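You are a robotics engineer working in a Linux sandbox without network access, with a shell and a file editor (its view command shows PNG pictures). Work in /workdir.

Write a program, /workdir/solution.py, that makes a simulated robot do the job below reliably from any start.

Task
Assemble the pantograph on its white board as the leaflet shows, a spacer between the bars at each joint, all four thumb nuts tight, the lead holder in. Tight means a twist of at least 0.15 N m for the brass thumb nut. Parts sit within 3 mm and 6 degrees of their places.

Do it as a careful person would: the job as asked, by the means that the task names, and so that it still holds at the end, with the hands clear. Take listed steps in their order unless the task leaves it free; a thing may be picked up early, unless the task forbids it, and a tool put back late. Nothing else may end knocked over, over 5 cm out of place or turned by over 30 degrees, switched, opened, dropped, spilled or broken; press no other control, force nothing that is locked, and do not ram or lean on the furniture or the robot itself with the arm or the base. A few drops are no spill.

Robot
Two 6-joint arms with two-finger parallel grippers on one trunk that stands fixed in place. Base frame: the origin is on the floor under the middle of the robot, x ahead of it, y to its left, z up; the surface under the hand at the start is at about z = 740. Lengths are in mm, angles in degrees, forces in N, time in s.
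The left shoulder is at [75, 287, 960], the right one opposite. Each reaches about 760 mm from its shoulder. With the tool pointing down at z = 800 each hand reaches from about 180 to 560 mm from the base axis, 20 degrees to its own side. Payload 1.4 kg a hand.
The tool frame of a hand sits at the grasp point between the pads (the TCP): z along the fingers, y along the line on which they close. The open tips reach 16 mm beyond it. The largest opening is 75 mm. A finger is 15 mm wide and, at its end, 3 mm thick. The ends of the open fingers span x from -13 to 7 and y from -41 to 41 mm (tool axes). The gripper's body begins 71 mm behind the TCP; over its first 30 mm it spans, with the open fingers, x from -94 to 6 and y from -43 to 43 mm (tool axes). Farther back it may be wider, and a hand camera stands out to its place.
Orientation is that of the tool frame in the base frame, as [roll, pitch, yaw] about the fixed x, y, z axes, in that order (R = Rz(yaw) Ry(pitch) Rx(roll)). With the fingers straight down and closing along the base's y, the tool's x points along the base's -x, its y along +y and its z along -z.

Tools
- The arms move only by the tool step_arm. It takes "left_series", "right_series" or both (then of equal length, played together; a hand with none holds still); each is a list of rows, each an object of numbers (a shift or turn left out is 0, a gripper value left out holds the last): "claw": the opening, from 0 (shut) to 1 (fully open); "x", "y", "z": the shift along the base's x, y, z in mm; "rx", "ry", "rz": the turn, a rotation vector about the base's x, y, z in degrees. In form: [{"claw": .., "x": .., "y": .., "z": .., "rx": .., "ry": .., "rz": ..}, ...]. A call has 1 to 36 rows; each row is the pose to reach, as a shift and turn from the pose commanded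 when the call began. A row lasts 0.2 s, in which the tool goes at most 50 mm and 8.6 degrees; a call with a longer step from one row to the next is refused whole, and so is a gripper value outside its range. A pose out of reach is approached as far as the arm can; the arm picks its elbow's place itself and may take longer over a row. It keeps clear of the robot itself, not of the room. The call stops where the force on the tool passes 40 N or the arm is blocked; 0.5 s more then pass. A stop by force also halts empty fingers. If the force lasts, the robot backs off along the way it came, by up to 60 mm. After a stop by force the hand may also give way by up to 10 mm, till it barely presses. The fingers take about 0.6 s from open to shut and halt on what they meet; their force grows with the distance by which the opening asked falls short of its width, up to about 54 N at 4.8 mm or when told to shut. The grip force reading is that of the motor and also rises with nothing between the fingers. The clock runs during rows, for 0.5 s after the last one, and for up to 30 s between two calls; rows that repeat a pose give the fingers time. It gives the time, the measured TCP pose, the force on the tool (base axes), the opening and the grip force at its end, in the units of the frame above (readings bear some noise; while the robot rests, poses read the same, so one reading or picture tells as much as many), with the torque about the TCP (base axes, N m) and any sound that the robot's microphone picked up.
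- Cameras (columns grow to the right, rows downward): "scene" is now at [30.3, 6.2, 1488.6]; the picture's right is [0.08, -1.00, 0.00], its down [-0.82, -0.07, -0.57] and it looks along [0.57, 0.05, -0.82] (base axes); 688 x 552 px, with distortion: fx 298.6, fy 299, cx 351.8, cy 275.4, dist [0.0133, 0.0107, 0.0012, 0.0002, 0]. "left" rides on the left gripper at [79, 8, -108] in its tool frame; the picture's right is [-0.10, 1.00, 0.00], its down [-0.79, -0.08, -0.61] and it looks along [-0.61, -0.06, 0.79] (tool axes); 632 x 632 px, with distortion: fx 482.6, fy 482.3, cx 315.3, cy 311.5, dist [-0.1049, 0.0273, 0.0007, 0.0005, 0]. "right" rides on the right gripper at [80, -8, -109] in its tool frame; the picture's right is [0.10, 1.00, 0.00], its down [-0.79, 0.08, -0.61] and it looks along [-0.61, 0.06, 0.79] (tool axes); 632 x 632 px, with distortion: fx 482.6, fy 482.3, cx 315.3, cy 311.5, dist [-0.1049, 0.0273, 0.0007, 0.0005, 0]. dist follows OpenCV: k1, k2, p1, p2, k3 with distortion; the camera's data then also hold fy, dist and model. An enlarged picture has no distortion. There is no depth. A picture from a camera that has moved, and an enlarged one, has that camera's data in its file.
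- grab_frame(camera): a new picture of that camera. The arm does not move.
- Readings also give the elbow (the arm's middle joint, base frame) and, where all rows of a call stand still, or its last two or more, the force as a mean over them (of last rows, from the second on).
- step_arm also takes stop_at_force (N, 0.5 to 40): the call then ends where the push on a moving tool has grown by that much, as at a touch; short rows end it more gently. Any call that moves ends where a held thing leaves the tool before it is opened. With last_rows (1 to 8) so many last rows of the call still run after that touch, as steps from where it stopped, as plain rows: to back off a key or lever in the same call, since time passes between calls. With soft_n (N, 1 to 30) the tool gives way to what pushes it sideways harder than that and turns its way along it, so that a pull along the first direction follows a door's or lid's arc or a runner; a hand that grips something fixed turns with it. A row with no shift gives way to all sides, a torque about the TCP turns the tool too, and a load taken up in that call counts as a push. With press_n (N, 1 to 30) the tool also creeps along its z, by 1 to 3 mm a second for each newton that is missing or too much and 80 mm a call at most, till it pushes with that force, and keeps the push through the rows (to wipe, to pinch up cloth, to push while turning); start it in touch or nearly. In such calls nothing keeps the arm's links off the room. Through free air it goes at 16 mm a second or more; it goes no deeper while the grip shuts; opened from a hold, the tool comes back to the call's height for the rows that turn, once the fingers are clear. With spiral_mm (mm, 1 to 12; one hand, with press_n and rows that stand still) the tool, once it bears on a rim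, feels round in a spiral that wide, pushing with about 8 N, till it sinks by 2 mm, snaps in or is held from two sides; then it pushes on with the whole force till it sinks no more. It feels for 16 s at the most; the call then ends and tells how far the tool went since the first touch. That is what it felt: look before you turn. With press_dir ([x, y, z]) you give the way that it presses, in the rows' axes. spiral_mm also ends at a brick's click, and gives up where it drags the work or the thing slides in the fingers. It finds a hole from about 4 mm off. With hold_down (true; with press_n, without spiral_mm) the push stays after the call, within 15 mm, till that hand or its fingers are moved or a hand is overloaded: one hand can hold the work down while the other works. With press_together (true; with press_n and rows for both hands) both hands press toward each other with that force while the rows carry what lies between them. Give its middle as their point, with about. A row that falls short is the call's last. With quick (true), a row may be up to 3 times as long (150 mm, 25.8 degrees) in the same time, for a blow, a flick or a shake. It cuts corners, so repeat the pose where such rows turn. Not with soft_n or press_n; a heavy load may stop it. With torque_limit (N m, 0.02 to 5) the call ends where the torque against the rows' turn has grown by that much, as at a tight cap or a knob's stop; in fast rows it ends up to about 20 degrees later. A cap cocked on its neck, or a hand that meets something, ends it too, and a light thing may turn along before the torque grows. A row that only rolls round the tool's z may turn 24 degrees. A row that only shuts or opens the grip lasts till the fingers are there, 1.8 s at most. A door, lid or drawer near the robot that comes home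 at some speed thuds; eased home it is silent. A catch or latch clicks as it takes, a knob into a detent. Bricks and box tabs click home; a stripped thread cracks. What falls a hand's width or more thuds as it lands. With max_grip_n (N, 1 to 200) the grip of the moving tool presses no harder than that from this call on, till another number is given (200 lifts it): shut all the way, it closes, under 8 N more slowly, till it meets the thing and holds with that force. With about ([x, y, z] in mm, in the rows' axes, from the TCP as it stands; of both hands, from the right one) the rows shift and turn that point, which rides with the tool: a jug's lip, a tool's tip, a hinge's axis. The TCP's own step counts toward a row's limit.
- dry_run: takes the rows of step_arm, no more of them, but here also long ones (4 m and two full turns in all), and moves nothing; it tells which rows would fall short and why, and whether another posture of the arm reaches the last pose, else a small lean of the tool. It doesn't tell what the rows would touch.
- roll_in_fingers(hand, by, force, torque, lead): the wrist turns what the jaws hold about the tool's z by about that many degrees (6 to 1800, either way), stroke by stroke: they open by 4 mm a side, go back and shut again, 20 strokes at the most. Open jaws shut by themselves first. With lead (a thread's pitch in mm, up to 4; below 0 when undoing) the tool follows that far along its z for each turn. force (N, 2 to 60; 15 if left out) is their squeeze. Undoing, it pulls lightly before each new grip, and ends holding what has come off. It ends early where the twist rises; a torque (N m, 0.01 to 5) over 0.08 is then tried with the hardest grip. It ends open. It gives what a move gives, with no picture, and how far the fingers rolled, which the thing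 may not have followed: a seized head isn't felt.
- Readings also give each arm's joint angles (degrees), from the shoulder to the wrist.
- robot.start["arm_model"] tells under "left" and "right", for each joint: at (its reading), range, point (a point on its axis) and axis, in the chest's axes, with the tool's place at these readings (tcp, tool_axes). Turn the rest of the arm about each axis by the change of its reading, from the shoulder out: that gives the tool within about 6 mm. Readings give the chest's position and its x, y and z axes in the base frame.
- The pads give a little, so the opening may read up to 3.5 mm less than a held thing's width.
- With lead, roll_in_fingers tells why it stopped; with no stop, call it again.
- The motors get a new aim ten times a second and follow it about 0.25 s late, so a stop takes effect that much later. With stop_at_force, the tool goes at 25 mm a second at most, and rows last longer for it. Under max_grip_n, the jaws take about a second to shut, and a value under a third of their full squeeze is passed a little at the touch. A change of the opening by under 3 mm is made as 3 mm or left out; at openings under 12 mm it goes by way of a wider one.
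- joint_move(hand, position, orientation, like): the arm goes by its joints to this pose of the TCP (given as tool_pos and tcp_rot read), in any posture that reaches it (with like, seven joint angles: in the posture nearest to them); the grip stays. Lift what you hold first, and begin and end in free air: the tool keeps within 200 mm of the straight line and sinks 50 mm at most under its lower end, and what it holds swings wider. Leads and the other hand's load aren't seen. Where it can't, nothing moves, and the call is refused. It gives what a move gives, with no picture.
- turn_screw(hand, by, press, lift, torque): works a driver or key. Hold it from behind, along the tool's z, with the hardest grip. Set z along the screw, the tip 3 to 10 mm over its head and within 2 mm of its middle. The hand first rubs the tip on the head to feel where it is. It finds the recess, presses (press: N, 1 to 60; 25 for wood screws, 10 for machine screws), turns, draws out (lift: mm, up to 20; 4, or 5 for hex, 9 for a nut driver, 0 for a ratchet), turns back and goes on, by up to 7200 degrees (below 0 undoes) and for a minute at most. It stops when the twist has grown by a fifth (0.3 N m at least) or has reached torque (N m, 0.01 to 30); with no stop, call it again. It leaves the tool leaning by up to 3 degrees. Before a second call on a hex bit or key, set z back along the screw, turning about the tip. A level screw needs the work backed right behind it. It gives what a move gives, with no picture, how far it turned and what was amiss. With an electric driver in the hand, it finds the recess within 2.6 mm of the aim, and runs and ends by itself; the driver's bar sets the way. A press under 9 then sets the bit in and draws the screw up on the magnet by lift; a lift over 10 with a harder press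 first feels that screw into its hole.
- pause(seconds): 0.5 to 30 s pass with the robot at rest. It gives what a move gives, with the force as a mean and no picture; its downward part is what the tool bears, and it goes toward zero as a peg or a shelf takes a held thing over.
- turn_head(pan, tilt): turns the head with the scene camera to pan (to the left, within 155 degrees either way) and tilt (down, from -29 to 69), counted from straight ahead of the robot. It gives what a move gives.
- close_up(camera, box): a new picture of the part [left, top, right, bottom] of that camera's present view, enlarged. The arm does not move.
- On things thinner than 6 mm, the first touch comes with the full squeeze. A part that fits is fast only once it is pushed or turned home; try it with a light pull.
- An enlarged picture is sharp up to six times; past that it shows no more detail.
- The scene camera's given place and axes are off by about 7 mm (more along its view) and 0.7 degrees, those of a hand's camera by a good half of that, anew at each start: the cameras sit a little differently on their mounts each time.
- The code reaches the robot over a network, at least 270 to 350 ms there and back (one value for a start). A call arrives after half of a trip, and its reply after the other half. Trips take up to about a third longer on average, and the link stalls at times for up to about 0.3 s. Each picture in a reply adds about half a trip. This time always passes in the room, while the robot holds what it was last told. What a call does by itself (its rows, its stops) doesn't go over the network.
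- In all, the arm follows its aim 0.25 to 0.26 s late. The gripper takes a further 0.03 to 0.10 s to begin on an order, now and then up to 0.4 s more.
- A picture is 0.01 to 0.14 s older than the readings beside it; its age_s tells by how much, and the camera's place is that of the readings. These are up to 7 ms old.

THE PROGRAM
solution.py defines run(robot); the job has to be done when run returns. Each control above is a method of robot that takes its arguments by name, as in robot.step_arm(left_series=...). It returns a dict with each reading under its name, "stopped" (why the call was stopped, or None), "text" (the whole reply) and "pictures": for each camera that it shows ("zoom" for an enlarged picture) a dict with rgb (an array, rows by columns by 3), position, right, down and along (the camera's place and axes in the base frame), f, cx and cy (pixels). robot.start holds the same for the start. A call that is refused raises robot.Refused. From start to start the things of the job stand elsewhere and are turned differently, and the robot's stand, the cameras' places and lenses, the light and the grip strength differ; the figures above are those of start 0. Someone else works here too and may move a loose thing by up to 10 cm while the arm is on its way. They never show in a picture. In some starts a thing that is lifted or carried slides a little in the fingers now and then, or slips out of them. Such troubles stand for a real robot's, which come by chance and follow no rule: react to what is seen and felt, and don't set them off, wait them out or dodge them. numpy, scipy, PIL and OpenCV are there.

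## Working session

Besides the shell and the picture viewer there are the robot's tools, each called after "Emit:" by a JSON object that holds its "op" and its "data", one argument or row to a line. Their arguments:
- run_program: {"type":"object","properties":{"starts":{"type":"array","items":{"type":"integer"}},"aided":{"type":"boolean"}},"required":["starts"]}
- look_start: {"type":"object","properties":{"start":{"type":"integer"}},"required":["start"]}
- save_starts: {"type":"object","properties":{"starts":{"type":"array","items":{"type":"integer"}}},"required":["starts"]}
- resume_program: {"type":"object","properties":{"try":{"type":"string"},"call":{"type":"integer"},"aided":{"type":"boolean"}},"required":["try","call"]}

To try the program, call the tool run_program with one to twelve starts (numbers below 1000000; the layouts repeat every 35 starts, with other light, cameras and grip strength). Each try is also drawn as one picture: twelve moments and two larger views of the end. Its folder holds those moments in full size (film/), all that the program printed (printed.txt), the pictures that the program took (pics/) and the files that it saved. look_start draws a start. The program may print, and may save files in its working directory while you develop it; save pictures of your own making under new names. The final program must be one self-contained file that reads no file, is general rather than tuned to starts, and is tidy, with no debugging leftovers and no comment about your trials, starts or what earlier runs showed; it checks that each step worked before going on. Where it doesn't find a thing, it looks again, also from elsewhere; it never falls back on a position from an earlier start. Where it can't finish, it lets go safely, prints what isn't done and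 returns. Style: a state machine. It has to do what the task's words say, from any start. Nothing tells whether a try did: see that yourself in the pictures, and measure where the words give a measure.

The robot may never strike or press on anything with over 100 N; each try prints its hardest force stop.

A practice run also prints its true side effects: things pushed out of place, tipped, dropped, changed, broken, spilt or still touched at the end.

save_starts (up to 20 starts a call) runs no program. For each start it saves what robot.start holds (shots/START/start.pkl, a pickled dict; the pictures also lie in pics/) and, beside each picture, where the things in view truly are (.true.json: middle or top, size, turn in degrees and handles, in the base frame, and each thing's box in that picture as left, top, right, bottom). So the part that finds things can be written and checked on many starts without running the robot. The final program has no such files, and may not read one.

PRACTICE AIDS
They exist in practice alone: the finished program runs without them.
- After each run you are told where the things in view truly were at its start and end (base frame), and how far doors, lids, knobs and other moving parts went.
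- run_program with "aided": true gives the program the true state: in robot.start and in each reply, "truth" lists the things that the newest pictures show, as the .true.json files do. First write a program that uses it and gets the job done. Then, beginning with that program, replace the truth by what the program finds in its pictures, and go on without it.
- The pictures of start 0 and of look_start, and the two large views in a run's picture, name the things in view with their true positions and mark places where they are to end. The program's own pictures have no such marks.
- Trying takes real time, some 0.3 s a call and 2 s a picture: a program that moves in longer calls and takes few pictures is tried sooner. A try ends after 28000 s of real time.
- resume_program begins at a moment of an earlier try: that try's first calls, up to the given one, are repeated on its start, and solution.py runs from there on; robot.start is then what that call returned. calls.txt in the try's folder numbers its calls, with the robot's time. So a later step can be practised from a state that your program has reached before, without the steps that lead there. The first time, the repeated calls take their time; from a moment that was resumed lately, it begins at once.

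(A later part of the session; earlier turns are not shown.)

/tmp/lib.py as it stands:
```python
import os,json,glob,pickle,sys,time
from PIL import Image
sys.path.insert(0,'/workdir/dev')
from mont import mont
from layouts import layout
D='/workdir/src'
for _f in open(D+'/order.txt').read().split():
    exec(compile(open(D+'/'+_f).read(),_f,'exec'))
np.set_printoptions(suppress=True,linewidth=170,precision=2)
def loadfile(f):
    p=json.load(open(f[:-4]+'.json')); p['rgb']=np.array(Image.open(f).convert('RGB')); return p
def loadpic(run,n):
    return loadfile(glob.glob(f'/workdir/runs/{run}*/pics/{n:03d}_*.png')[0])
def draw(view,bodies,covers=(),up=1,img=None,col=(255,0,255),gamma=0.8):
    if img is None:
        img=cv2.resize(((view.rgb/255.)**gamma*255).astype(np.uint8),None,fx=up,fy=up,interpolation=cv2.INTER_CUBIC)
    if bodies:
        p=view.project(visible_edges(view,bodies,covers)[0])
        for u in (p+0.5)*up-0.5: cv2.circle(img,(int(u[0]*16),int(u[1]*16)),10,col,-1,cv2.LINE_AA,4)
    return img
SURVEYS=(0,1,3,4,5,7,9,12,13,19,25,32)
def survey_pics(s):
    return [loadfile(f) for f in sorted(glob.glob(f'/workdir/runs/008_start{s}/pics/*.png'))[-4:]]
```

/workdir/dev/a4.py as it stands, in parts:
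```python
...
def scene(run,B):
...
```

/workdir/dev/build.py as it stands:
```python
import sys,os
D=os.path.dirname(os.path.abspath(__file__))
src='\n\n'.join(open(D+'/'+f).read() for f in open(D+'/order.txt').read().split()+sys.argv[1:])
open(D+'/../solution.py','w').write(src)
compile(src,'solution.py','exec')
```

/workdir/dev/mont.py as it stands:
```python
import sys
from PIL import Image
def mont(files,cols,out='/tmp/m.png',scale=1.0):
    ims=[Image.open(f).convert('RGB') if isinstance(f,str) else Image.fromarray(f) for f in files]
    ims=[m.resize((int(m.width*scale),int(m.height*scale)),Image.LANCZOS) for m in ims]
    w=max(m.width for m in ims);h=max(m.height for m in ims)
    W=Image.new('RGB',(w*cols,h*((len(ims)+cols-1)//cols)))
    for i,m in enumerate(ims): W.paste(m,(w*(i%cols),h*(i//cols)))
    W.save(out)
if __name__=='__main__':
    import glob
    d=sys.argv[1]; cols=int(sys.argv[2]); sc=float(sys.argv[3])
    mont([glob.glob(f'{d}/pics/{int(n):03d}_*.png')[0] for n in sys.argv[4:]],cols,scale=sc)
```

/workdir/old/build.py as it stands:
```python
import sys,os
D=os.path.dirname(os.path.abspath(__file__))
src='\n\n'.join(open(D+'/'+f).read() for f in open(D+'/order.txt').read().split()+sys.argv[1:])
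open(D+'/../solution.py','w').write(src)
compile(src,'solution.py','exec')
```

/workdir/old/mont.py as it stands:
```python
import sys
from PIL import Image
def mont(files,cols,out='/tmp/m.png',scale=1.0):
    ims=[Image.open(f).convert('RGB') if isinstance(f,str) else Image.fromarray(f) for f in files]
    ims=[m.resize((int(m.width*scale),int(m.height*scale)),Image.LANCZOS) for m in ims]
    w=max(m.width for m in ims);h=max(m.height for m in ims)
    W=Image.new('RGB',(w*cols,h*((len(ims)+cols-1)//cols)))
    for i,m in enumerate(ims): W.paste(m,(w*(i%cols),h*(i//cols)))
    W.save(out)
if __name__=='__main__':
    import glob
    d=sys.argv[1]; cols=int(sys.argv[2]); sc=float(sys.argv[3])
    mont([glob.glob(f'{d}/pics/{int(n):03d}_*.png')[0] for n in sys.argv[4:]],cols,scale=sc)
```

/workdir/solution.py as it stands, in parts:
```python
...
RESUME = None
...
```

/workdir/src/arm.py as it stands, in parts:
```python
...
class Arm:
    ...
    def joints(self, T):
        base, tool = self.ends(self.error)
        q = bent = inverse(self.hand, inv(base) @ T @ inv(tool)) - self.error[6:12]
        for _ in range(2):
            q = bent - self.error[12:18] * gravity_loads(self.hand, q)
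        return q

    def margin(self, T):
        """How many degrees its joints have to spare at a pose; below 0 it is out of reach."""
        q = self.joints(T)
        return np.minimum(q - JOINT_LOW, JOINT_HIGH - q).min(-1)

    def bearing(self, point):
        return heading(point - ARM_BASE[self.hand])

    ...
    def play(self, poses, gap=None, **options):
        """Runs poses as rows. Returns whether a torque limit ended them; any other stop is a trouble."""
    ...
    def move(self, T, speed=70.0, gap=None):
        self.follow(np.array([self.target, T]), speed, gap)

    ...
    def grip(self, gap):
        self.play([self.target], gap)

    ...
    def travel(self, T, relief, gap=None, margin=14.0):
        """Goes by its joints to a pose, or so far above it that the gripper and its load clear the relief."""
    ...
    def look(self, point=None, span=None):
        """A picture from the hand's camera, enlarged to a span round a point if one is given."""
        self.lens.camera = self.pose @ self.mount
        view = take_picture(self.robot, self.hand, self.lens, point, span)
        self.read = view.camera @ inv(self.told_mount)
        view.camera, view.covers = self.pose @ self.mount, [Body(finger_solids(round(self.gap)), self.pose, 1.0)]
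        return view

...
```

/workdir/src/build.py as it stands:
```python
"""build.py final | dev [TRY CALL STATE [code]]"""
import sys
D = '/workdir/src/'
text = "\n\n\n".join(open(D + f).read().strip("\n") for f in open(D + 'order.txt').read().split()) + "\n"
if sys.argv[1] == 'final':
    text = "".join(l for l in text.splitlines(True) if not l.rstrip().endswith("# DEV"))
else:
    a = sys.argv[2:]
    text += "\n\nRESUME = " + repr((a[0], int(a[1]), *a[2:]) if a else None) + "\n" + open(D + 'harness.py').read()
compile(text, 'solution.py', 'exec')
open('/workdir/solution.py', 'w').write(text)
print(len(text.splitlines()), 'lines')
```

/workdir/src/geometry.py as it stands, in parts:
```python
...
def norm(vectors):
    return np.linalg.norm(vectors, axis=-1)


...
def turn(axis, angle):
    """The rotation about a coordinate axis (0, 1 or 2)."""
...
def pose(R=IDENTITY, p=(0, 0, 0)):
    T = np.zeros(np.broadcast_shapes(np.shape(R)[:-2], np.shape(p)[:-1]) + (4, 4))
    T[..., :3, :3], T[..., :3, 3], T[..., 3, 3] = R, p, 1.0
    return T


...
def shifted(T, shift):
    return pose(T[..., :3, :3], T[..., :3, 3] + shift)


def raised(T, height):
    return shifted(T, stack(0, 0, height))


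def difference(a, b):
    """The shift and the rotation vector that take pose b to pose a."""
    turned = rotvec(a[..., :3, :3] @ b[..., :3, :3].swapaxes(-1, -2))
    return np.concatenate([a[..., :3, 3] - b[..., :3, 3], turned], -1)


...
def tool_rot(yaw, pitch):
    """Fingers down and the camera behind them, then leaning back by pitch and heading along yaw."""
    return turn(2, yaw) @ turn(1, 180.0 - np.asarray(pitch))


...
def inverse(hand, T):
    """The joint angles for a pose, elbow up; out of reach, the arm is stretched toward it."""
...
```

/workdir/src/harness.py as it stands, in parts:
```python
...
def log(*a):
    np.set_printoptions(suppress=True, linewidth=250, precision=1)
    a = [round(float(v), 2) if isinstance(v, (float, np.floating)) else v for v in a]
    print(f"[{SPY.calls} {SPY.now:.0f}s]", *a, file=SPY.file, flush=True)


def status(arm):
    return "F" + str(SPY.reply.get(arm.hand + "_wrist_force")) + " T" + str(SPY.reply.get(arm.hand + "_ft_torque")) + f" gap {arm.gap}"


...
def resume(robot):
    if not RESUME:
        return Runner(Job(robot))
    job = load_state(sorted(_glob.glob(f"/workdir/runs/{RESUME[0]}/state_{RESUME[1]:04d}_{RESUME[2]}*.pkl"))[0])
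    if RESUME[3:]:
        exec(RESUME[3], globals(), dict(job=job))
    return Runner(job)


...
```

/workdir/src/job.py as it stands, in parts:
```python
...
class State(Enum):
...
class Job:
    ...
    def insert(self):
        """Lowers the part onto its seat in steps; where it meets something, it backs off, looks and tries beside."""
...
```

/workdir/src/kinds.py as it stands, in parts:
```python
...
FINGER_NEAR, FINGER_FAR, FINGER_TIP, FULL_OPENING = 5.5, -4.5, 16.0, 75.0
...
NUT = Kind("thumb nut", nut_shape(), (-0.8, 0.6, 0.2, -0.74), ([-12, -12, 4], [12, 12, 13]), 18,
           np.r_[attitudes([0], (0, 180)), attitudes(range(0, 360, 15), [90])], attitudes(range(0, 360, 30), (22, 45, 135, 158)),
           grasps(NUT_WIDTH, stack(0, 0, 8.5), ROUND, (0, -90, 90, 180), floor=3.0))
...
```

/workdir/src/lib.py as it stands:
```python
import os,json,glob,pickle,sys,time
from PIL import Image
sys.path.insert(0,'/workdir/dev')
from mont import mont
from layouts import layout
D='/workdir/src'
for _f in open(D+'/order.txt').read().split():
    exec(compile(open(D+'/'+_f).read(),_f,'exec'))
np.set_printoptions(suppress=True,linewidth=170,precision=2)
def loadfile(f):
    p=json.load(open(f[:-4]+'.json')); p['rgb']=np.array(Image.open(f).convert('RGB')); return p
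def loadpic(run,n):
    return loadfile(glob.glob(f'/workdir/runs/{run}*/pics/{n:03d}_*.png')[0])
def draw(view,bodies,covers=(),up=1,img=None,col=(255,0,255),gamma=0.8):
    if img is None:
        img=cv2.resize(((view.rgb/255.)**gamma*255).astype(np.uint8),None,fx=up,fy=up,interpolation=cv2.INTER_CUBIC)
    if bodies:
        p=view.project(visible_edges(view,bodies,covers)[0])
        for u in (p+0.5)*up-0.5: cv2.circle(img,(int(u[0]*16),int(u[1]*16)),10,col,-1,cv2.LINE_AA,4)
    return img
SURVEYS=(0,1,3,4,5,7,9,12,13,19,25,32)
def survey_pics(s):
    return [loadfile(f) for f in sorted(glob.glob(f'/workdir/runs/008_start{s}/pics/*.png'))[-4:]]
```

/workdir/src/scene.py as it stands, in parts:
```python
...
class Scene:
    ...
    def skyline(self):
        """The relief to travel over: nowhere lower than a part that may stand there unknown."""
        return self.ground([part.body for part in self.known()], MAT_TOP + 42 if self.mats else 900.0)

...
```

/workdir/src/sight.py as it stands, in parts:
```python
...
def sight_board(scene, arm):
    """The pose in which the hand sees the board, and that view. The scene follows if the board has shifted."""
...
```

View /tmp/m.png

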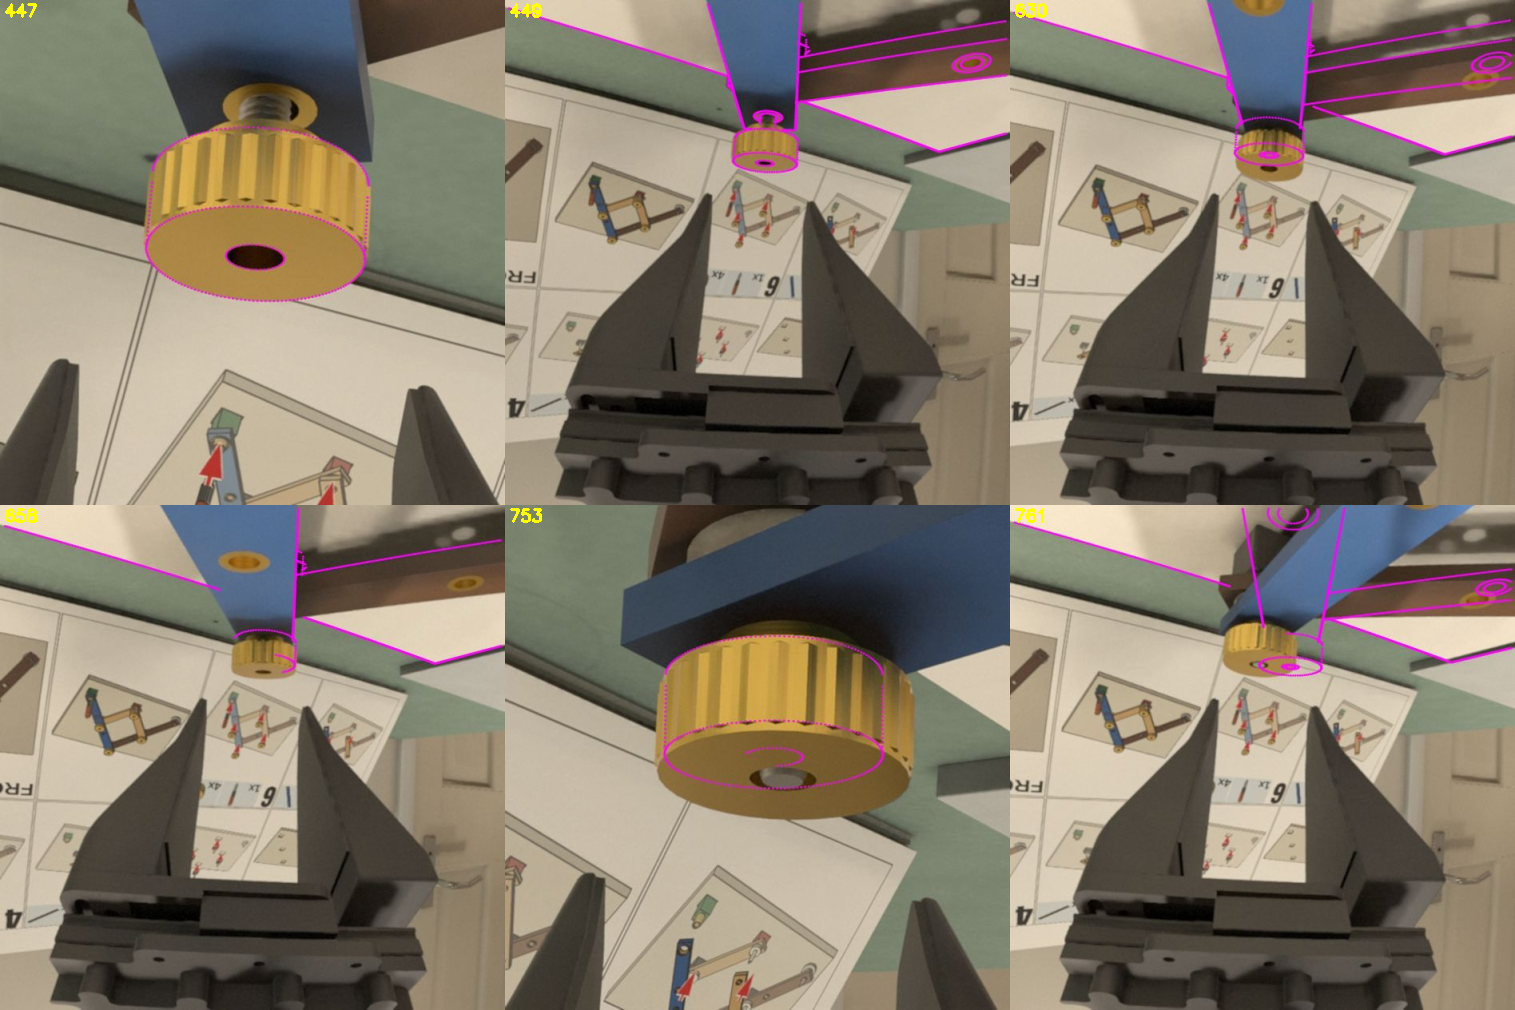

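```bash
cd /workdir; cat dev/layouts.py | head -60; cat src/t_plan.py; grep -n "^45[0-9] \|^46[0-9] " runs/021_start23/raw.txt | cut -c1-220
```

```text
import json,glob,numpy as np
def layout(n):
    out=[]
    for f in sorted(glob.glob(f'/workdir/shots/{n}/pics/*.true.json')):
        for t in json.load(open(f))['things']:
            if not any(o['name']==t['name'] and np.allclose(o['centre'],t['centre'],atol=2) for o in out): out.append(t)
    return out
if __name__=='__main__':
    for n in range(35):
        L=layout(n)
        b=[t for t in L if t['name']=='pantograph board'][0]
        br=[t for t in L if t['name']=='long brown bar']
        lf=[t for t in L if 'leaf' in t['name']]
        print(n,len(L),'B',b['centre'][:2],b['yaw']+90,'br',br[0]['centre'][:2] if br else None,'lf',[(t['centre'],t['size'],t['yaw'],t['tilt']) for t in lf],[(t['name'][0],int(t['centre'][0]),int(t['centre'][1]),t['tilt']) for t in L if ('pivot' in t['name'] and 'board' not in t['name'] or 'socket' in t['name']) and t['tilt']>3])
import sys; sys.path.insert(0,'/workdir/src')
import lib
from lib import *
lib.log=lambda *a:None
class R: start=pickle.load(open('/workdir/shots/0/start.pkl','rb'))
NAMES={'long brown bar':BROWN,'short pale bar':PALE,'long blue bar':BLUE,'black pivot':BLACK,'white spacer':SPACER,'red tracer pivot':RED,'green pencil socket':GREEN,'orange lead holder':HOLDER,'brass thumb nut':NUT}
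def scene_of(n,flip=0,seed=0):
    sc=Scene(None); rng=np.random.default_rng(seed+n)
    if n in SURVEYS and not seed:
        sc.board,m,sc.leaflet,sc.front,ps=pickle.load(open(f'/tmp/scene{n}.pkl','rb'))
        sc.mats={RACK:m[0],STANDS:m[1]}
        for p,T in zip(sc.parts,ps): p.pose=T
        return sc
    L=layout(n); g=lambda nm:[t for t in L if t['name']==nm]
    b=g('pantograph board')[0]; br=g('long brown bar')[0]['centre']
    sc.board=flat(*b['centre'][:2],BOARD_TOP,b['yaw']+90)
    sc.mats={RACK:flat(br[0],br[1]+30,MAT_TOP),STANDS:flat(br[0],br[1]-590,MAT_TOP)}
    sc.leaflet=flat(br[0]+200,br[1]-285,TABLE); sc.front=br[0]-197
    for nm,k in NAMES.items():
        ps=sc.loose(k)
        if k is NUT:
            for p,y in zip(ps,(90,35,-20,-75)): p.pose=sc.mats[STANDS]@flat(-105,y,0)
            continue
        if k is SPACER:
            for p,y in zip(ps,(90,35,-20,-75)): p.pose=sc.mats[STANDS]@flat(-25,y,8)
            continue
        for p,t in zip(ps,g(nm)):
            s=k.shape.skin; c=(s.min(0)+s.max(0))/2
            Rm=turn(2,t['yaw']+(180*flip if k is BLUE else 0)) if t['tilt']<3 else turn(2,rng.uniform(0,360))@turn(1,90)
            p.pose=pose(Rm,np.array(t['centre'])-Rm@c)
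            if t['tilt']>3: p.pose=raised(p.pose,-sc.ground().clearance(p.pose[None],s)[0])
    return sc
def plan(n,flip=0,seed=0,verb=False):
    sc=scene_of(n,flip,seed); arms=[Arm(R,h) for h in SIDE]; out=[]; t0=time.time(); hops=0
    for goal in GOALS:
        routes=[Route(sc,arms,p,goal) for p in sc.loose(goal.kind) if p.pose is not None]
        routes.sort(key=lambda r:r.pick(False)[0])
        for r in routes:
            c,arm,gr=r.pick()
            if np.isfinite(c): break
        s=goal.kind.name.split()[1 if goal.kind in (BLUE,BROWN,PALE,NUT,HOLDER) else 0][:3]+':'
        if not np.isfinite(c):
            s+='FAIL('+('pick' if not np.isfinite(r.efforts(r.part.pose[None])).any() else 'goal' if not np.isfinite(r.holding).any() else 'route')+')'
        else:
          s+=f'{c:.0f}'
          for _ in range(6):
            c,arm,gr=r.pick()
            arm.load=Body(goal.kind.shape,inv(gr.tool))
            T,done=r.place(arm,gr.width); hops+=1
            s+=arm.hand[0].upper()+f'{180-tilt(r.part.pose@gr.tool):.0f}>{180-tilt(T@gr.tool):.0f}'
            if verb: print(goal.name,arm.hand,r.part.centre,tilt(r.part.pose),'->',apply(T,goal.kind.centre),tilt(T),heading(T[:3,0]),'grasp',gr.tool[:3,3],gr.width,'margins',arm.margin(r.part.pose@gr.tool),arm.margin(T@gr.tool))
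            r.part.pose=T
            if done: break
          else: s+='LOOP'
        r.part.pose=sc.board@goal.seat; r.part.goal=goal
        if goal.kind is NUT:
            try:
                a,tools=plan_strokes(sc,arms,r.part,arm); s+=f'/{a.hand[0]}{4*len(tools)-4}'
            except Trouble: s+='/NOTURN'
        out.append(s)
    print(n,f't{time.time()-t0:.0f} hops{hops}',*out,flush=True)
if __name__=='__main__':
    for n in sys.argv[2:]: plan(int(n),verb=sys.argv[1]=='v',flip=int(sys.argv[1]=='f'))
450:450 833.5 step_arm {'right_series': 3} [622.2, -0.5, 818.8] [176.1, 50.1, -156.3] [1.9, 0.7, 1.1] [0.0, 0.04, -0.01] 36.5 0.1
451:451 835.3 step_arm {'right_series': 5, 'quick': True} [629.4, -4.7, 823.0] [-179.3, 50.8, -108.8] [-6.4, -2.0, 1.0] [0.0, -0.01, -0.03] 36.5 0.1
452:452 836.6 step_arm {'right_series': 1} [625.2, -6.3, 814.9] [179.1, 49.9, -110.0] [4.8, 0.9, 0.8] [-0.03, 0.04, -0.03] 23.6 57.9
453:453 841.0 step_arm {'right_series': 12, 'torque_limit': 0.1} [630.8, 13.1, 829.9] [169.2, 50.4, 154.5] [-4.9, -0.6, 9.4] [0.0, 0.08, 0.06] 23.6 58.2
454:454 842.3 step_arm {'right_series': 1} [622.8, 5.9, 816.1] [173.5, 48.6, 157.8] [-3.2, -2.1, 0.1] [0.03, -0.02, -0.03] 34.6 0.1
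455:455 844.7 step_arm {'right_series': 8, 'quick': True} [630.1, -3.7, 823.2] [-178.8, 51.0, -108.5] [-6.6, -0.8, 2.2] [-0.02, -0.01, -0.08] 35.0 1.0
456:456 845.9 step_arm {'right_series': 1} [627.2, -4.7, 819.5] [179.5, 50.5, -109.8] [-5.0, -1.4, -0.2] [0.02, -0.03, -0.02] 23.6 58.7
457:457 850.4 step_arm {'right_series': 12, 'torque_limit': 0.1} [630.1, 10.5, 828.9] [170.3, 50.5, 155.3] [-5.5, -1.4, 8.0] [0.04, 0.11, 0.06] 23.6 57.9
458:458 851.6 step_arm {'right_series': 1} [622.5, 5.2, 815.8] [173.6, 48.7, 157.8] [-4.1, -3.3, 0.4] [0.0, -0.04, -0.02] 34.6 0.1
459:459 854.1 step_arm {'right_series': 8, 'quick': True} [631.4, -3.3, 826.5] [-178.7, 51.4, -108.2] [-4.3, -1.1, 3.1] [0.02, 0.0, -0.14] 35.0 1.4
460:460 855.3 step_arm {'right_series': 1} [625.9, -5.4, 817.9] [179.1, 50.1, -110.0] [-7.0, -3.0, -1.5] [0.02, -0.03, 0.04] 23.6 57.8
461:461 860.1 step_arm {'right_series': 12, 'torque_limit': 0.1} [629.7, 10.3, 828.5] [171.1, 50.2, 155.8] [-5.2, -2.5, 9.3] [0.0, 0.09, 0.07] 23.6 57.8
462:462 861.4 step_arm {'right_series': 1} [622.4, 4.7, 812.4] [174.6, 48.6, 158.5] [2.8, 2.2, -0.3] [-0.03, 0.04, -0.01] 34.6 0.0
463:463 863.9 step_arm {'right_series': 8, 'quick': True} [629.8, -5.2, 822.1] [-179.3, 50.9, -108.7] [-4.1, -2.1, 2.2] [-0.04, -0.04, -0.05] 35.0 1.8
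464:464 865.1 step_arm {'right_series': 1} [627.8, -4.8, 818.9] [179.7, 50.6, -109.4] [-5.0, -3.1, 0.5] [-0.02, -0.03, -0.05] 23.6 57.7
465:465 870.2 step_arm {'right_series': 12, 'torque_limit': 0.1} [624.5, 7.0, 816.0] [172.7, 49.1, 157.1] [-5.3, -3.1, 0.2] [0.01, 0.01, 0.06] 23.6 57.9
466:466 871.4 step_arm {'right_series': 1} [622.8, 6.0, 813.6] [173.7, 48.7, 157.9] [0.9, 0.3, 1.1] [0.01, -0.01, 0.0] 34.6 0.1
467:467 873.9 step_arm {'right_series': 8, 'quick': True} [630.8, -4.5, 823.5] [-178.9, 50.9, -108.6] [-6.9, -2.3, 2.1] [0.02, 0.01, 0.04] 34.6 0.3
468:468 875.1 step_arm {'right_series': 1} [624.9, -6.2, 813.5] [179.0, 49.8, -110.2] [5.7, 1.6, 0.9] [-0.03, 0.04, -0.04] 23.6 57.7
469:469 880.5 step_arm {'right_series': 12, 'torque_limit': 0.1} [625.4, 9.6, 819.2] [171.5, 49.3, 156.4] [2.6, 3.4, 3.3] [0.01, 0.13, 0.05] 23.6 57.8
```

```bash
cd /workdir; cat > /tmp/a.py <<'E'
import sys; sys.path.insert(0,'/workdir/src')
from lib import *
import re,ast
def rows(run,a,b):
    for l in open(f'/workdir/runs/{run}/raw.txt'):
        n=int(l.split()[0])
        if a<=n<=b and 'step_arm' in l:
            hand='left' if 'left_series' in l else 'right'
            vs=[ast.literal_eval(x) for x in re.findall(r'\[[^\]]*\]',l)]
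            r,p,y=vs[1]; T=pose(turn(2,y)@turn(1,p)@turn(0,r),vs[0])
            print(n,l.split()[1],re.search(r'\{.*\}',l).group(0)[:44].ljust(44),np.array(vs[0]),inverse(hand,T).round(1),vs[2],vs[3])
rows('021_start23',450,470)
rows('021_start31',897,912)
E
python3 /tmp/a.py
```

```text
450 833.5 {'right_series': 3}                          [622.2  -0.5 818.8] [27.6 58.6 66.4  4.8 89.1  2.5] [1.9, 0.7, 1.1] [0.0, 0.04, -0.01]
451 835.3 {'right_series': 5, 'quick': True}           [629.4  -4.7 823. ] [ 20.5  73.7  33.2  34.7  53.7 -37.3] [-6.4, -2.0, 1.0] [0.0, -0.01, -0.03]
452 836.6 {'right_series': 1}                          [625.2  -6.3 814.9] [ 20.5  74.1  33.6  35.3  53.7 -37.4] [4.8, 0.9, 0.8] [-0.03, 0.04, -0.03]
453 841.0 {'right_series': 12, 'torque_limit': 0.1}    [630.8  13.1 829.9] [ 34.9  72.6  34.6  32.2 124.4  42.2] [-4.9, -0.6, 9.4] [0.0, 0.08, 0.06]
454 842.3 {'right_series': 1}                          [622.8   5.9 816.1] [ 34.7  73.3  34.7  34.6 124.2  42.1] [-3.2, -2.1, 0.1] [0.03, -0.02, -0.03]
455 844.7 {'right_series': 8, 'quick': True}           [630.1  -3.7 823.2] [ 20.6  73.4  33.9  33.8  53.9 -37.2] [-6.6, -0.8, 2.2] [-0.02, -0.01, -0.08]
456 845.9 {'right_series': 1}                          [627.2  -4.7 819.5] [ 20.6  74.   33.2  35.1  53.6 -37. ] [-5.0, -1.4, -0.2] [0.02, -0.03, -0.02]
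457 850.4 {'right_series': 12, 'torque_limit': 0.1}    [630.1  10.5 828.9] [ 34.8  72.4  35.   32.3 124.8  41.9] [-5.5, -1.4, 8.0] [0.04, 0.11, 0.06]
458 851.6 {'right_series': 1}                          [622.5   5.2 815.8] [ 34.7  73.   35.5  34.2 124.4  42.1] [-4.1, -3.3, 0.4] [0.0, -0.04, -0.02]
459 854.1 {'right_series': 8, 'quick': True}           [631.4  -3.3 826.5] [ 20.5  73.8  32.6  34.5  53.5 -37.3] [-4.3, -1.1, 3.1] [0.02, 0.0, -0.14]
460 855.3 {'right_series': 1}                          [625.9  -5.4 817.9] [ 20.6  74.3  32.7  35.8  53.6 -37.3] [-7.0, -3.0, -1.5] [0.02, -0.03, 0.04]
461 860.1 {'right_series': 12, 'torque_limit': 0.1}    [629.7  10.3 828.5] [ 34.8  73.5  32.6  34.3 124.8  42. ] [-5.2, -2.5, 9.3] [0.0, 0.09, 0.07]
462 861.4 {'right_series': 1}                          [622.4   4.7 812.4] [ 34.8  74.2  33.7  35.3 124.7  42. ] [2.8, 2.2, -0.3] [-0.03, 0.04, -0.01]
463 863.9 {'right_series': 8, 'quick': True}           [629.8  -5.2 822.1] [ 20.4  73.9  33.1  34.6  53.5 -37.5] [-4.1, -2.1, 2.2] [-0.04, -0.04, -0.05]
464 865.1 {'right_series': 1}                          [627.8  -4.8 818.9] [ 20.5  74.4  32.6  35.3  53.4 -37.3] [-5.0, -3.1, 0.5] [-0.02, -0.03, -0.05]
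465 870.2 {'right_series': 12, 'torque_limit': 0.1}    [624.5   7.  816. ] [ 34.8  73.2  35.4  33.4 124.4  42.1] [-5.3, -3.1, 0.2] [0.01, 0.01, 0.06]
466 871.4 {'right_series': 1}                          [622.8   6.  813.6] [ 34.8  73.6  34.7  34.4 124.4  42.1] [0.9, 0.3, 1.1] [0.01, -0.01, 0.0]
467 873.9 {'right_series': 8, 'quick': True}           [630.8  -4.5 823.5] [ 20.5  73.9  32.8  34.6  53.9 -37.3] [-6.9, -2.3, 2.1] [0.02, 0.01, 0.04]
468 875.1 {'right_series': 1}                          [624.9  -6.2 813.5] [ 20.6  74.1  33.9  35.   53.9 -37.2] [5.7, 1.6, 0.9] [-0.03, 0.04, -0.04]
469 880.5 {'right_series': 12, 'torque_limit': 0.1}    [625.4   9.6 819.2] [ 34.8  72.7  35.9  32.6 124.2  42.2] [2.6, 3.4, 3.3] [0.01, 0.13, 0.05]
470 881.8 {'right_series': 1}                          [623.2   6.  815.9] [ 34.6  72.4  36.8  32.9 123.9  42. ] [0.0, -0.5, 0.7] [0.03, -0.05, -0.04]
897 1922.4 {'left_series': 3}                           [522.5  91.  810.6] [23.9 62.5 47.5 59.1 88.6 -0.2] [-0.4, 0.1, 0.7] [0.01, 0.0, 0.05]
898 1925.3 {'left_series': 10, 'quick': True}           [523.   89.3 809.5] [ 22.5  62.4  47.6  72.6  98.  110. ] [1.7, -1.4, -0.4] [-0.02, 0.02, 0.01]
899 1926.6 {'left_series': 1}                           [523.4  89.2 809.3] [ 22.5  62.4  47.7  72.5  98.  110.4] [0.2, -0.6, 0.2] [0.04, 0.0, -0.02]
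900 1933.7 {'left_series': 29, 'torque_limit': 0.1}     [525.6  91.5 808.3] [  25.3   62.2   48.3   71.8   79.6 -111.1] [6.1, -2.9, 1.1] [-0.04, 0.08, 0.05]
901 1935.3 {'left_series': 1}                           [525.4  91.7 807.8] [  25.3   62.1   48.5   71.6   79.6 -111.1] [-2.3, 0.1, -0.6] [0.01, 0.01, 0.03]
902 1939.4 {'left_series': 16, 'quick': True}           [522.7  89.1 809. ] [ 22.6  62.9  46.8  73.3  98.2 110.5] [1.4, -0.5, 0.0] [0.01, 0.01, -0.01]
903 1940.8 {'left_series': 1}                           [522.6  89.  808.3] [ 22.6  62.5  47.8  72.5  98.1 110.5] [3.3, -2.0, 1.2] [0.06, 0.01, -0.02]
904 1948.3 {'left_series': 29, 'torque_limit': 0.1}     [525.2  91.6 807.3] [  25.3   62.2   48.4   71.7   79.7 -111.1] [0.8, -1.2, 0.3] [-0.04, -0.04, 0.02]
905 1949.6 {'left_series': 1}                           [523.3  92.1 806.7] [  25.2   62.2   48.6   72.    79.2 -111.4] [2.7, -1.4, -0.6] [0.03, 0.02, -0.01]
906 1953.7 {'left_series': 16, 'quick': True}           [523.4  88.8 808.8] [ 22.6  62.9  47.   73.   98.2 110.2] [-5.0, 1.6, 0.5] [0.02, -0.07, -0.03]
907 1954.9 {'left_series': 1}                           [523.6  89.6 808.7] [ 22.5  63.   46.8  73.2  98.2 110.5] [-3.9, 2.3, 0.5] [-0.03, 0.0, 0.0]
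908 1962.0 {'left_series': 29, 'torque_limit': 0.1}     [524.4  91.3 807.1] [  25.4   62.6   47.8   72.3   79.6 -110.8] [-5.3, 1.6, -0.2] [0.02, -0.05, 0.06]
909 1963.4 {'left_series': 1}                           [524.4  91.2 807.6] [  25.3   62.5   47.7   72.5   79.4 -111.2] [-3.9, 1.6, 0.1] [0.01, -0.02, -0.02]
910 1967.6 {'left_series': 16, 'quick': True}           [524.2  88.3 809.2] [ 22.5  62.5  47.6  72.3  98.  110.3] [2.9, -2.5, 0.0] [0.03, 0.01, 0.02]
911 1968.8 {'left_series': 1}                           [523.2  88.9 807.9] [ 22.5  62.5  47.9  72.2  98.  110.4] [-1.6, -0.1, -0.4] [-0.02, -0.02, -0.02]
912 1976.3 {'left_series': 29, 'torque_limit': 0.1}     [525.4  91.6 806.6] [  25.3   62.5   48.1   71.8   79.7 -110.9] [0.8, 0.4, 0.0] [-0.01, -0.05, 0.05]
```

```bash
cd /workdir; python3 - <<'E'
import json,glob
d=json.load(open(sorted(glob.glob('shots/23/pics/*scene.true.json'))[0]))
print(d.keys())
for t in d['things']: print(t)
E
ls dev; grep -n "truth" dev/harness.py | head
```

```text
dict_keys(['time_s', 'things'])
{'name': 'pantograph board', 'centre': [533.0, -5.0, 763.0], 'size': [296.0, 250.0, 46.0], 'yaw': -88.0, 'tilt': 0, 'foot_top_z': [740.0, 786.0], 'box': [327, 234, 429, 312]}
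{'name': 'long brown bar', 'centre': [553.0, 275.0, 764.0], 'size': [243.0, 22.0, 6.0], 'yaw': 0.0, 'tilt': 0, 'foot_top_z': [761.0, 767.0], 'box': [281, 222, 308, 283]}
{'name': 'short pale bar', 'centre': [553.0, 335.0, 764.0], 'size': [135.0, 22.0, 6.0], 'yaw': 0.0, 'tilt': 0, 'foot_top_z': [761.0, 767.0], 'box': [268, 232, 287, 266]}
{'name': 'long blue bar', 'centre': [553.0, 393.0, 764.0], 'size': [243.0, 22.0, 6.0], 'yaw': 0.0, 'tilt': 0, 'foot_top_z': [761.0, 767.0], 'box': [243, 218, 275, 278]}
{'name': 'short pale bar', 'centre': [553.0, 217.0, 764.0], 'size': [135.0, 22.0, 6.0], 'yaw': 0.0, 'tilt': 0, 'foot_top_z': [761.0, 767.0], 'box': [304, 237, 321, 271]}
{'name': 'black pivot', 'centre': [697.0, -186.0, 772.0], 'size': [20.0, 20.0, 47.0], 'yaw': 160.0, 'tilt': 0, 'foot_top_z': [749.0, 796.0], 'box': [433, 229, 442, 241]}
{'name': 'white spacer', 'centre': [528.0, -225.0, 759.0], 'size': [20.0, 20.0, 4.0], 'yaw': -90.0, 'tilt': 0, 'foot_top_z': [757.0, 761.0], 'box': [448, 276, 455, 283]}
{'name': 'black pivot', 'centre': [688.0, -403.0, 772.0], 'size': [20.0, 20.0, 47.0], 'yaw': -35.0, 'tilt': 0, 'foot_top_z': [749.0, 796.0], 'box': [499, 239, 510, 252]}
{'name': 'white spacer', 'centre': [528.0, -280.0, 759.0], 'size': [20.0, 20.0, 4.0], 'yaw': -90.0, 'tilt': 0, 'foot_top_z': [757.0, 761.0], 'box': [466, 279, 473, 285]}
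{'name': 'black pivot', 'centre': [489.0, -187.0, 772.0], 'size': [20.0, 20.0, 47.0], 'yaw': -1.0, 'tilt': 0, 'foot_top_z': [749.0, 796.0], 'box': [435, 281, 444, 293]}
{'name': 'white spacer', 'centre': [528.0, -335.0, 759.0], 'size': [20.0, 20.0, 4.0], 'yaw': -90.0, 'tilt': 0, 'foot_top_z': [757.0, 761.0], 'box': [484, 281, 491, 287]}
{'name': 'red tracer pivot', 'centre': [619.0, -312.0, 772.0], 'size': [20.0, 20.0, 47.0], 'yaw': 98.0, 'tilt': 0, 'foot_top_z': [749.0, 796.0], 'box': [473, 252, 483, 264]}
{'name': 'white spacer', 'centre': [528.0, -390.0, 759.0], 'size': [20.0, 20.0, 4.0], 'yaw': -90.0, 'tilt': 0, 'foot_top_z': [757.0, 761.0], 'box': [503, 283, 511, 290]}
{'name': 'green pencil socket', 'centre': [573.0, -418.0, 769.0], 'size': [20.0, 20.0, 41.0], 'yaw': 68.0, 'tilt': 0, 'foot_top_z': [749.0, 790.0], 'box': [508, 268, 521, 281]}
{'name': 'orange lead holder', 'centre': [670.0, -335.0, 803.0], 'size': [12.0, 12.0, 100.0], 'yaw': -90.0, 'tilt': 1, 'foot_top_z': [753.0, 853.0], 'box': [486, 228, 498, 243]}
{'name': 'brass thumb nut', 'centre': [448.0, -225.0, 755.0], 'size': [25.0, 25.0, 13.0], 'yaw': -90.0, 'tilt': 0, 'foot_top_z': [749.0, 762.0], 'box': [448, 298, 457, 307]}
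a1.py
a2.py
a3.py
a4.py
arm.py
build.py
cal_007_start10.pkl
cal_007_start3.pkl
devlib.py
e1.py
e2.py
e2lib.py
e3.py
e4.py
e5.py
e6.py
e7.py
e8.py
e9.py
exp.py
fit.py
harness.py
kin.py
layouts.py
mont.py
order.txt
ov.py
parts.py
shapes.py
vis.py
13:        self.truth = {}
18:        if "truth" in reply:
19:            self.last_truth = reply["truth"]
```

```bash
cd /workdir; mkdir -p exp; cat > exp/common.py <<'E'
scene=job.scene
nut=next(p for p in scene.parts if p.kind is NUT and p.goal and not p.tight)
arm=job.arm
def truth(tag,pic=True):
    seat=scene.board@nut.goal.seat
    if pic:
        v=arm.look(seat[:3,3],90); cv2.imwrite(f'ov_{SPY.calls:04d}.jpg',v.rgb[...,::-1])
    out=[]
    for t in SPY.last_truth:
        if ('nut' in t['name'] or 'pivot' in t['name'] or 'blue' in t['name']) and norm(np.array(t['centre'][:2])-seat[:2,3])<130: out.append((t['name'][:7],t['centre'],t['yaw'],t['tilt']))
    log(tag,out,status(arm),'err',difference(arm.pose,arm.target))
def rub_pose(pitch,floor=2.5):
    seat=scene.board@nut.goal.seat
    R=tool_rot(arm.bearing(seat[:3,3]),pitch)
    T=pose(R,seat[:3,3]-R@[FINGER_NEAR,0,FINGER_TIP])
    return raised(T,floor)
def rub(T,A,B,n,passrows=3,switch=1):
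    R=turn(2,arm.bearing(T[:3,3]))
    pts=[]
    for s in (1,-1):
        pts+=[(-s*A,-s*B*(2*(k+1)/switch-1)) for k in range(switch)]
        pts+=[(-s*A+s*2*A*(k+1)/passrows,-s*B) for k in range(passrows)]
    arm.play([shifted(T,R@[u,v,0]) for u,v in pts*n]+[shifted(T,R@[-A,0,0])])
E
cat > exp/e1.py <<'E'
exec(open('/workdir/exp/common.py').read())
T=rub_pose(40)
log('margin',arm.margin(T),arm.joints(T))
arm.travel(T,scene.skyline(),37.0)
seen=sight_board(scene,arm)
T=rub_pose(40)
arm.move(T); arm.grip(28.0); truth('start')
R=turn(2,arm.bearing(T[:3,3]))
arm.move(shifted(T,R@[-10,0,0]))
for A,B,pr,sw in ((10,7,4,2),(10,7,4,2),(10,7,3,1),(10,5,4,2),(10,9,4,2),(13,7,4,2),(13,7,3,1),(10,7,2,1)):
    rub(T,A,B,1,pr,sw); truth(f'A{A} B{B} {pr} {sw} x1')
    rub(T,A,B,2,pr,sw); truth(f'A{A} B{B} {pr} {sw} x2')
job.state=State.DONE
E
cat > /tmp/fix.py <<'E'
import re
s=open('/workdir/src/harness.py').read()
s=s.replace('''        exec(RESUME[3], globals(), dict(job=job))''','''        globals()["job"] = job
        SPY.job = job
        try:
            exec(open(RESUME[3]).read() if RESUME[3].endswith(".py") else RESUME[3], globals())
        except Exception:
            log("CRASH", _traceback.format_exc())
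            job.state = State.DONE''')
open('/workdir/src/harness.py','w').write(s)
E
python3 /tmp/fix.py; cp -r src old/src_021; python3 src/build.py dev 021_start23 447 TIGHTEN /workdir/exp/e1.py; ls runs/021_start23/state_04*; sed -n 445,449p runs/021_start23/calls.txt; sed -n 445,449p runs/021_start23/raw.txt | cut -c1-100
```

```text
1913 lines
runs/021_start23/state_0417_CHECK.pkl
runs/021_start23/state_0418_CHOOSE.pkl
runs/021_start23/state_0418_FETCH.pkl
runs/021_start23/state_0420_CHOOSE.pkl
runs/021_start23/state_0420_FETCH.pkl
runs/021_start23/state_0422_CHOOSE.pkl
runs/021_start23/state_0422_FETCH.pkl
runs/021_start23/state_0424_CHOOSE.pkl
runs/021_start23/state_0424_FETCH.pkl
runs/021_start23/state_0432_INSERT.pkl
runs/021_start23/state_0446_CHECK.pkl
runs/021_start23/state_0447_CHOOSE.pkl
runs/021_start23/state_0447_TIGHTEN.pkl
445 826.7 s step_arm
446 828.1 s step_arm
447 828.4 s close_up
448 830.5 s step_arm
449 830.8 s grab_frame
445 826.7 step_arm {'right_series': 1} [622.7, 0.6, 817.4] [177.3, 41.8, -161.2] [-1.3, -0.3, 0.8] [
446 828.1 step_arm {'right_series': 2} [622.8, 1.4, 841.0] [177.3, 42.1, -161.3] [2.6, 1.6, -0.8] [0
447 828.1 close_up {'camera': 'right', 'box': [233, 116, 411, 294]}
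448 830.5 step_arm {'right_series': 3} [622.1, -0.9, 840.4] [176.1, 49.9, -156.3] [2.2, 1.5, -0.4] [
449 830.5 grab_frame {'camera': 'right'}
```

Emit:
{"op": "resume_program", "data": {
  "try": "021_start23",
  "call": 447,
  "aided": true
}}

```text
start 23: the program ran to its end; ended at 911 s after 38 calls; force stops 0; side effects: none; picture: runs/022_start23/film.png
truly, at the start (base frame, mm): pantograph board middle [533.0, -5.0, 763.0], turned -88.0 degrees; long brown bar middle [553.0, 275.0, 764.0], turned 0.0 degrees; short pale bar middle [553.0, 335.0, 764.0], turned 0.0 degrees; long blue bar middle [553.0, 393.0, 764.0], turned 0.0 degrees; short pale bar middle [553.0, 217.0, 764.0], turned 0.0 degrees; black pivot middle [697.0, -186.0, 772.0], turned 160.0 degrees; white spacer middle [528.0, -225.0, 759.0], turned -90.0 degrees; black pivot middle [688.0, -403.0, 772.0], turned -35.0 degrees; white spacer middle [528.0, -280.0, 759.0], turned -90.0 degrees; black pivot middle [489.0, -187.0, 772.0], turned -1.0 degrees; white spacer middle [528.0, -335.0, 759.0], turned -90.0 degrees; red tracer pivot middle [619.0, -312.0, 772.0], turned 98.0 degrees; white spacer middle [528.0, -390.0, 759.0], turned -90.0 degrees; green pencil socket middle [573.0, -418.0, 769.0], turned 68.0 degrees; orange lead holder middle [670.0, -335.0, 803.0], turned -90.0 degrees; brass thumb nut middle [448.0, -225.0, 755.0], turned -90.0 degrees
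truly, at the end (base frame, mm): pantograph board middle [533.0, -5.0, 763.0], turned -88.0 degrees; long brown bar middle [538.0, 57.0, 771.0], turned -32.0 degrees; short pale bar middle [497.0, -36.0, 771.0], turned -32.0 degrees; long blue bar middle [542.0, -65.0, 781.0], turned -144.0 degrees; short pale bar middle [494.0, 24.0, 781.0], turned 36.0 degrees; black pivot middle [543.0, -65.0, 773.0], turned -178.0 degrees; black pivot middle [538.0, 56.0, 773.0], turned 2.0 degrees; black pivot middle [630.0, -1.0, 773.0], turned 2.0 degrees; red tracer pivot middle [450.0, -8.0, 773.0], turned -178.0 degrees; green pencil socket middle [455.0, -129.0, 770.0], turned -88.0 degrees; orange lead holder middle [670.0, -335.0, 803.0], turned -90.0 degrees; brass thumb nut middle [630.0, -1.0, 796.0], turned -141.0 degrees; pantograph leaflet middle [839.0, 31.0, 873.0], turned -90.0 degrees; pivot board middle [553.0, -315.0, 765.0], turned -90.0 degrees; bar board middle [553.0, 305.0, 750.0], turned -90.0 degrees
not done: thumb nut on the top joint
not done: thumb nut on the left joint
not done: thumb nut on the right joint
not done: thumb nut on the tracer joint
not done: lead holder in the socket
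```

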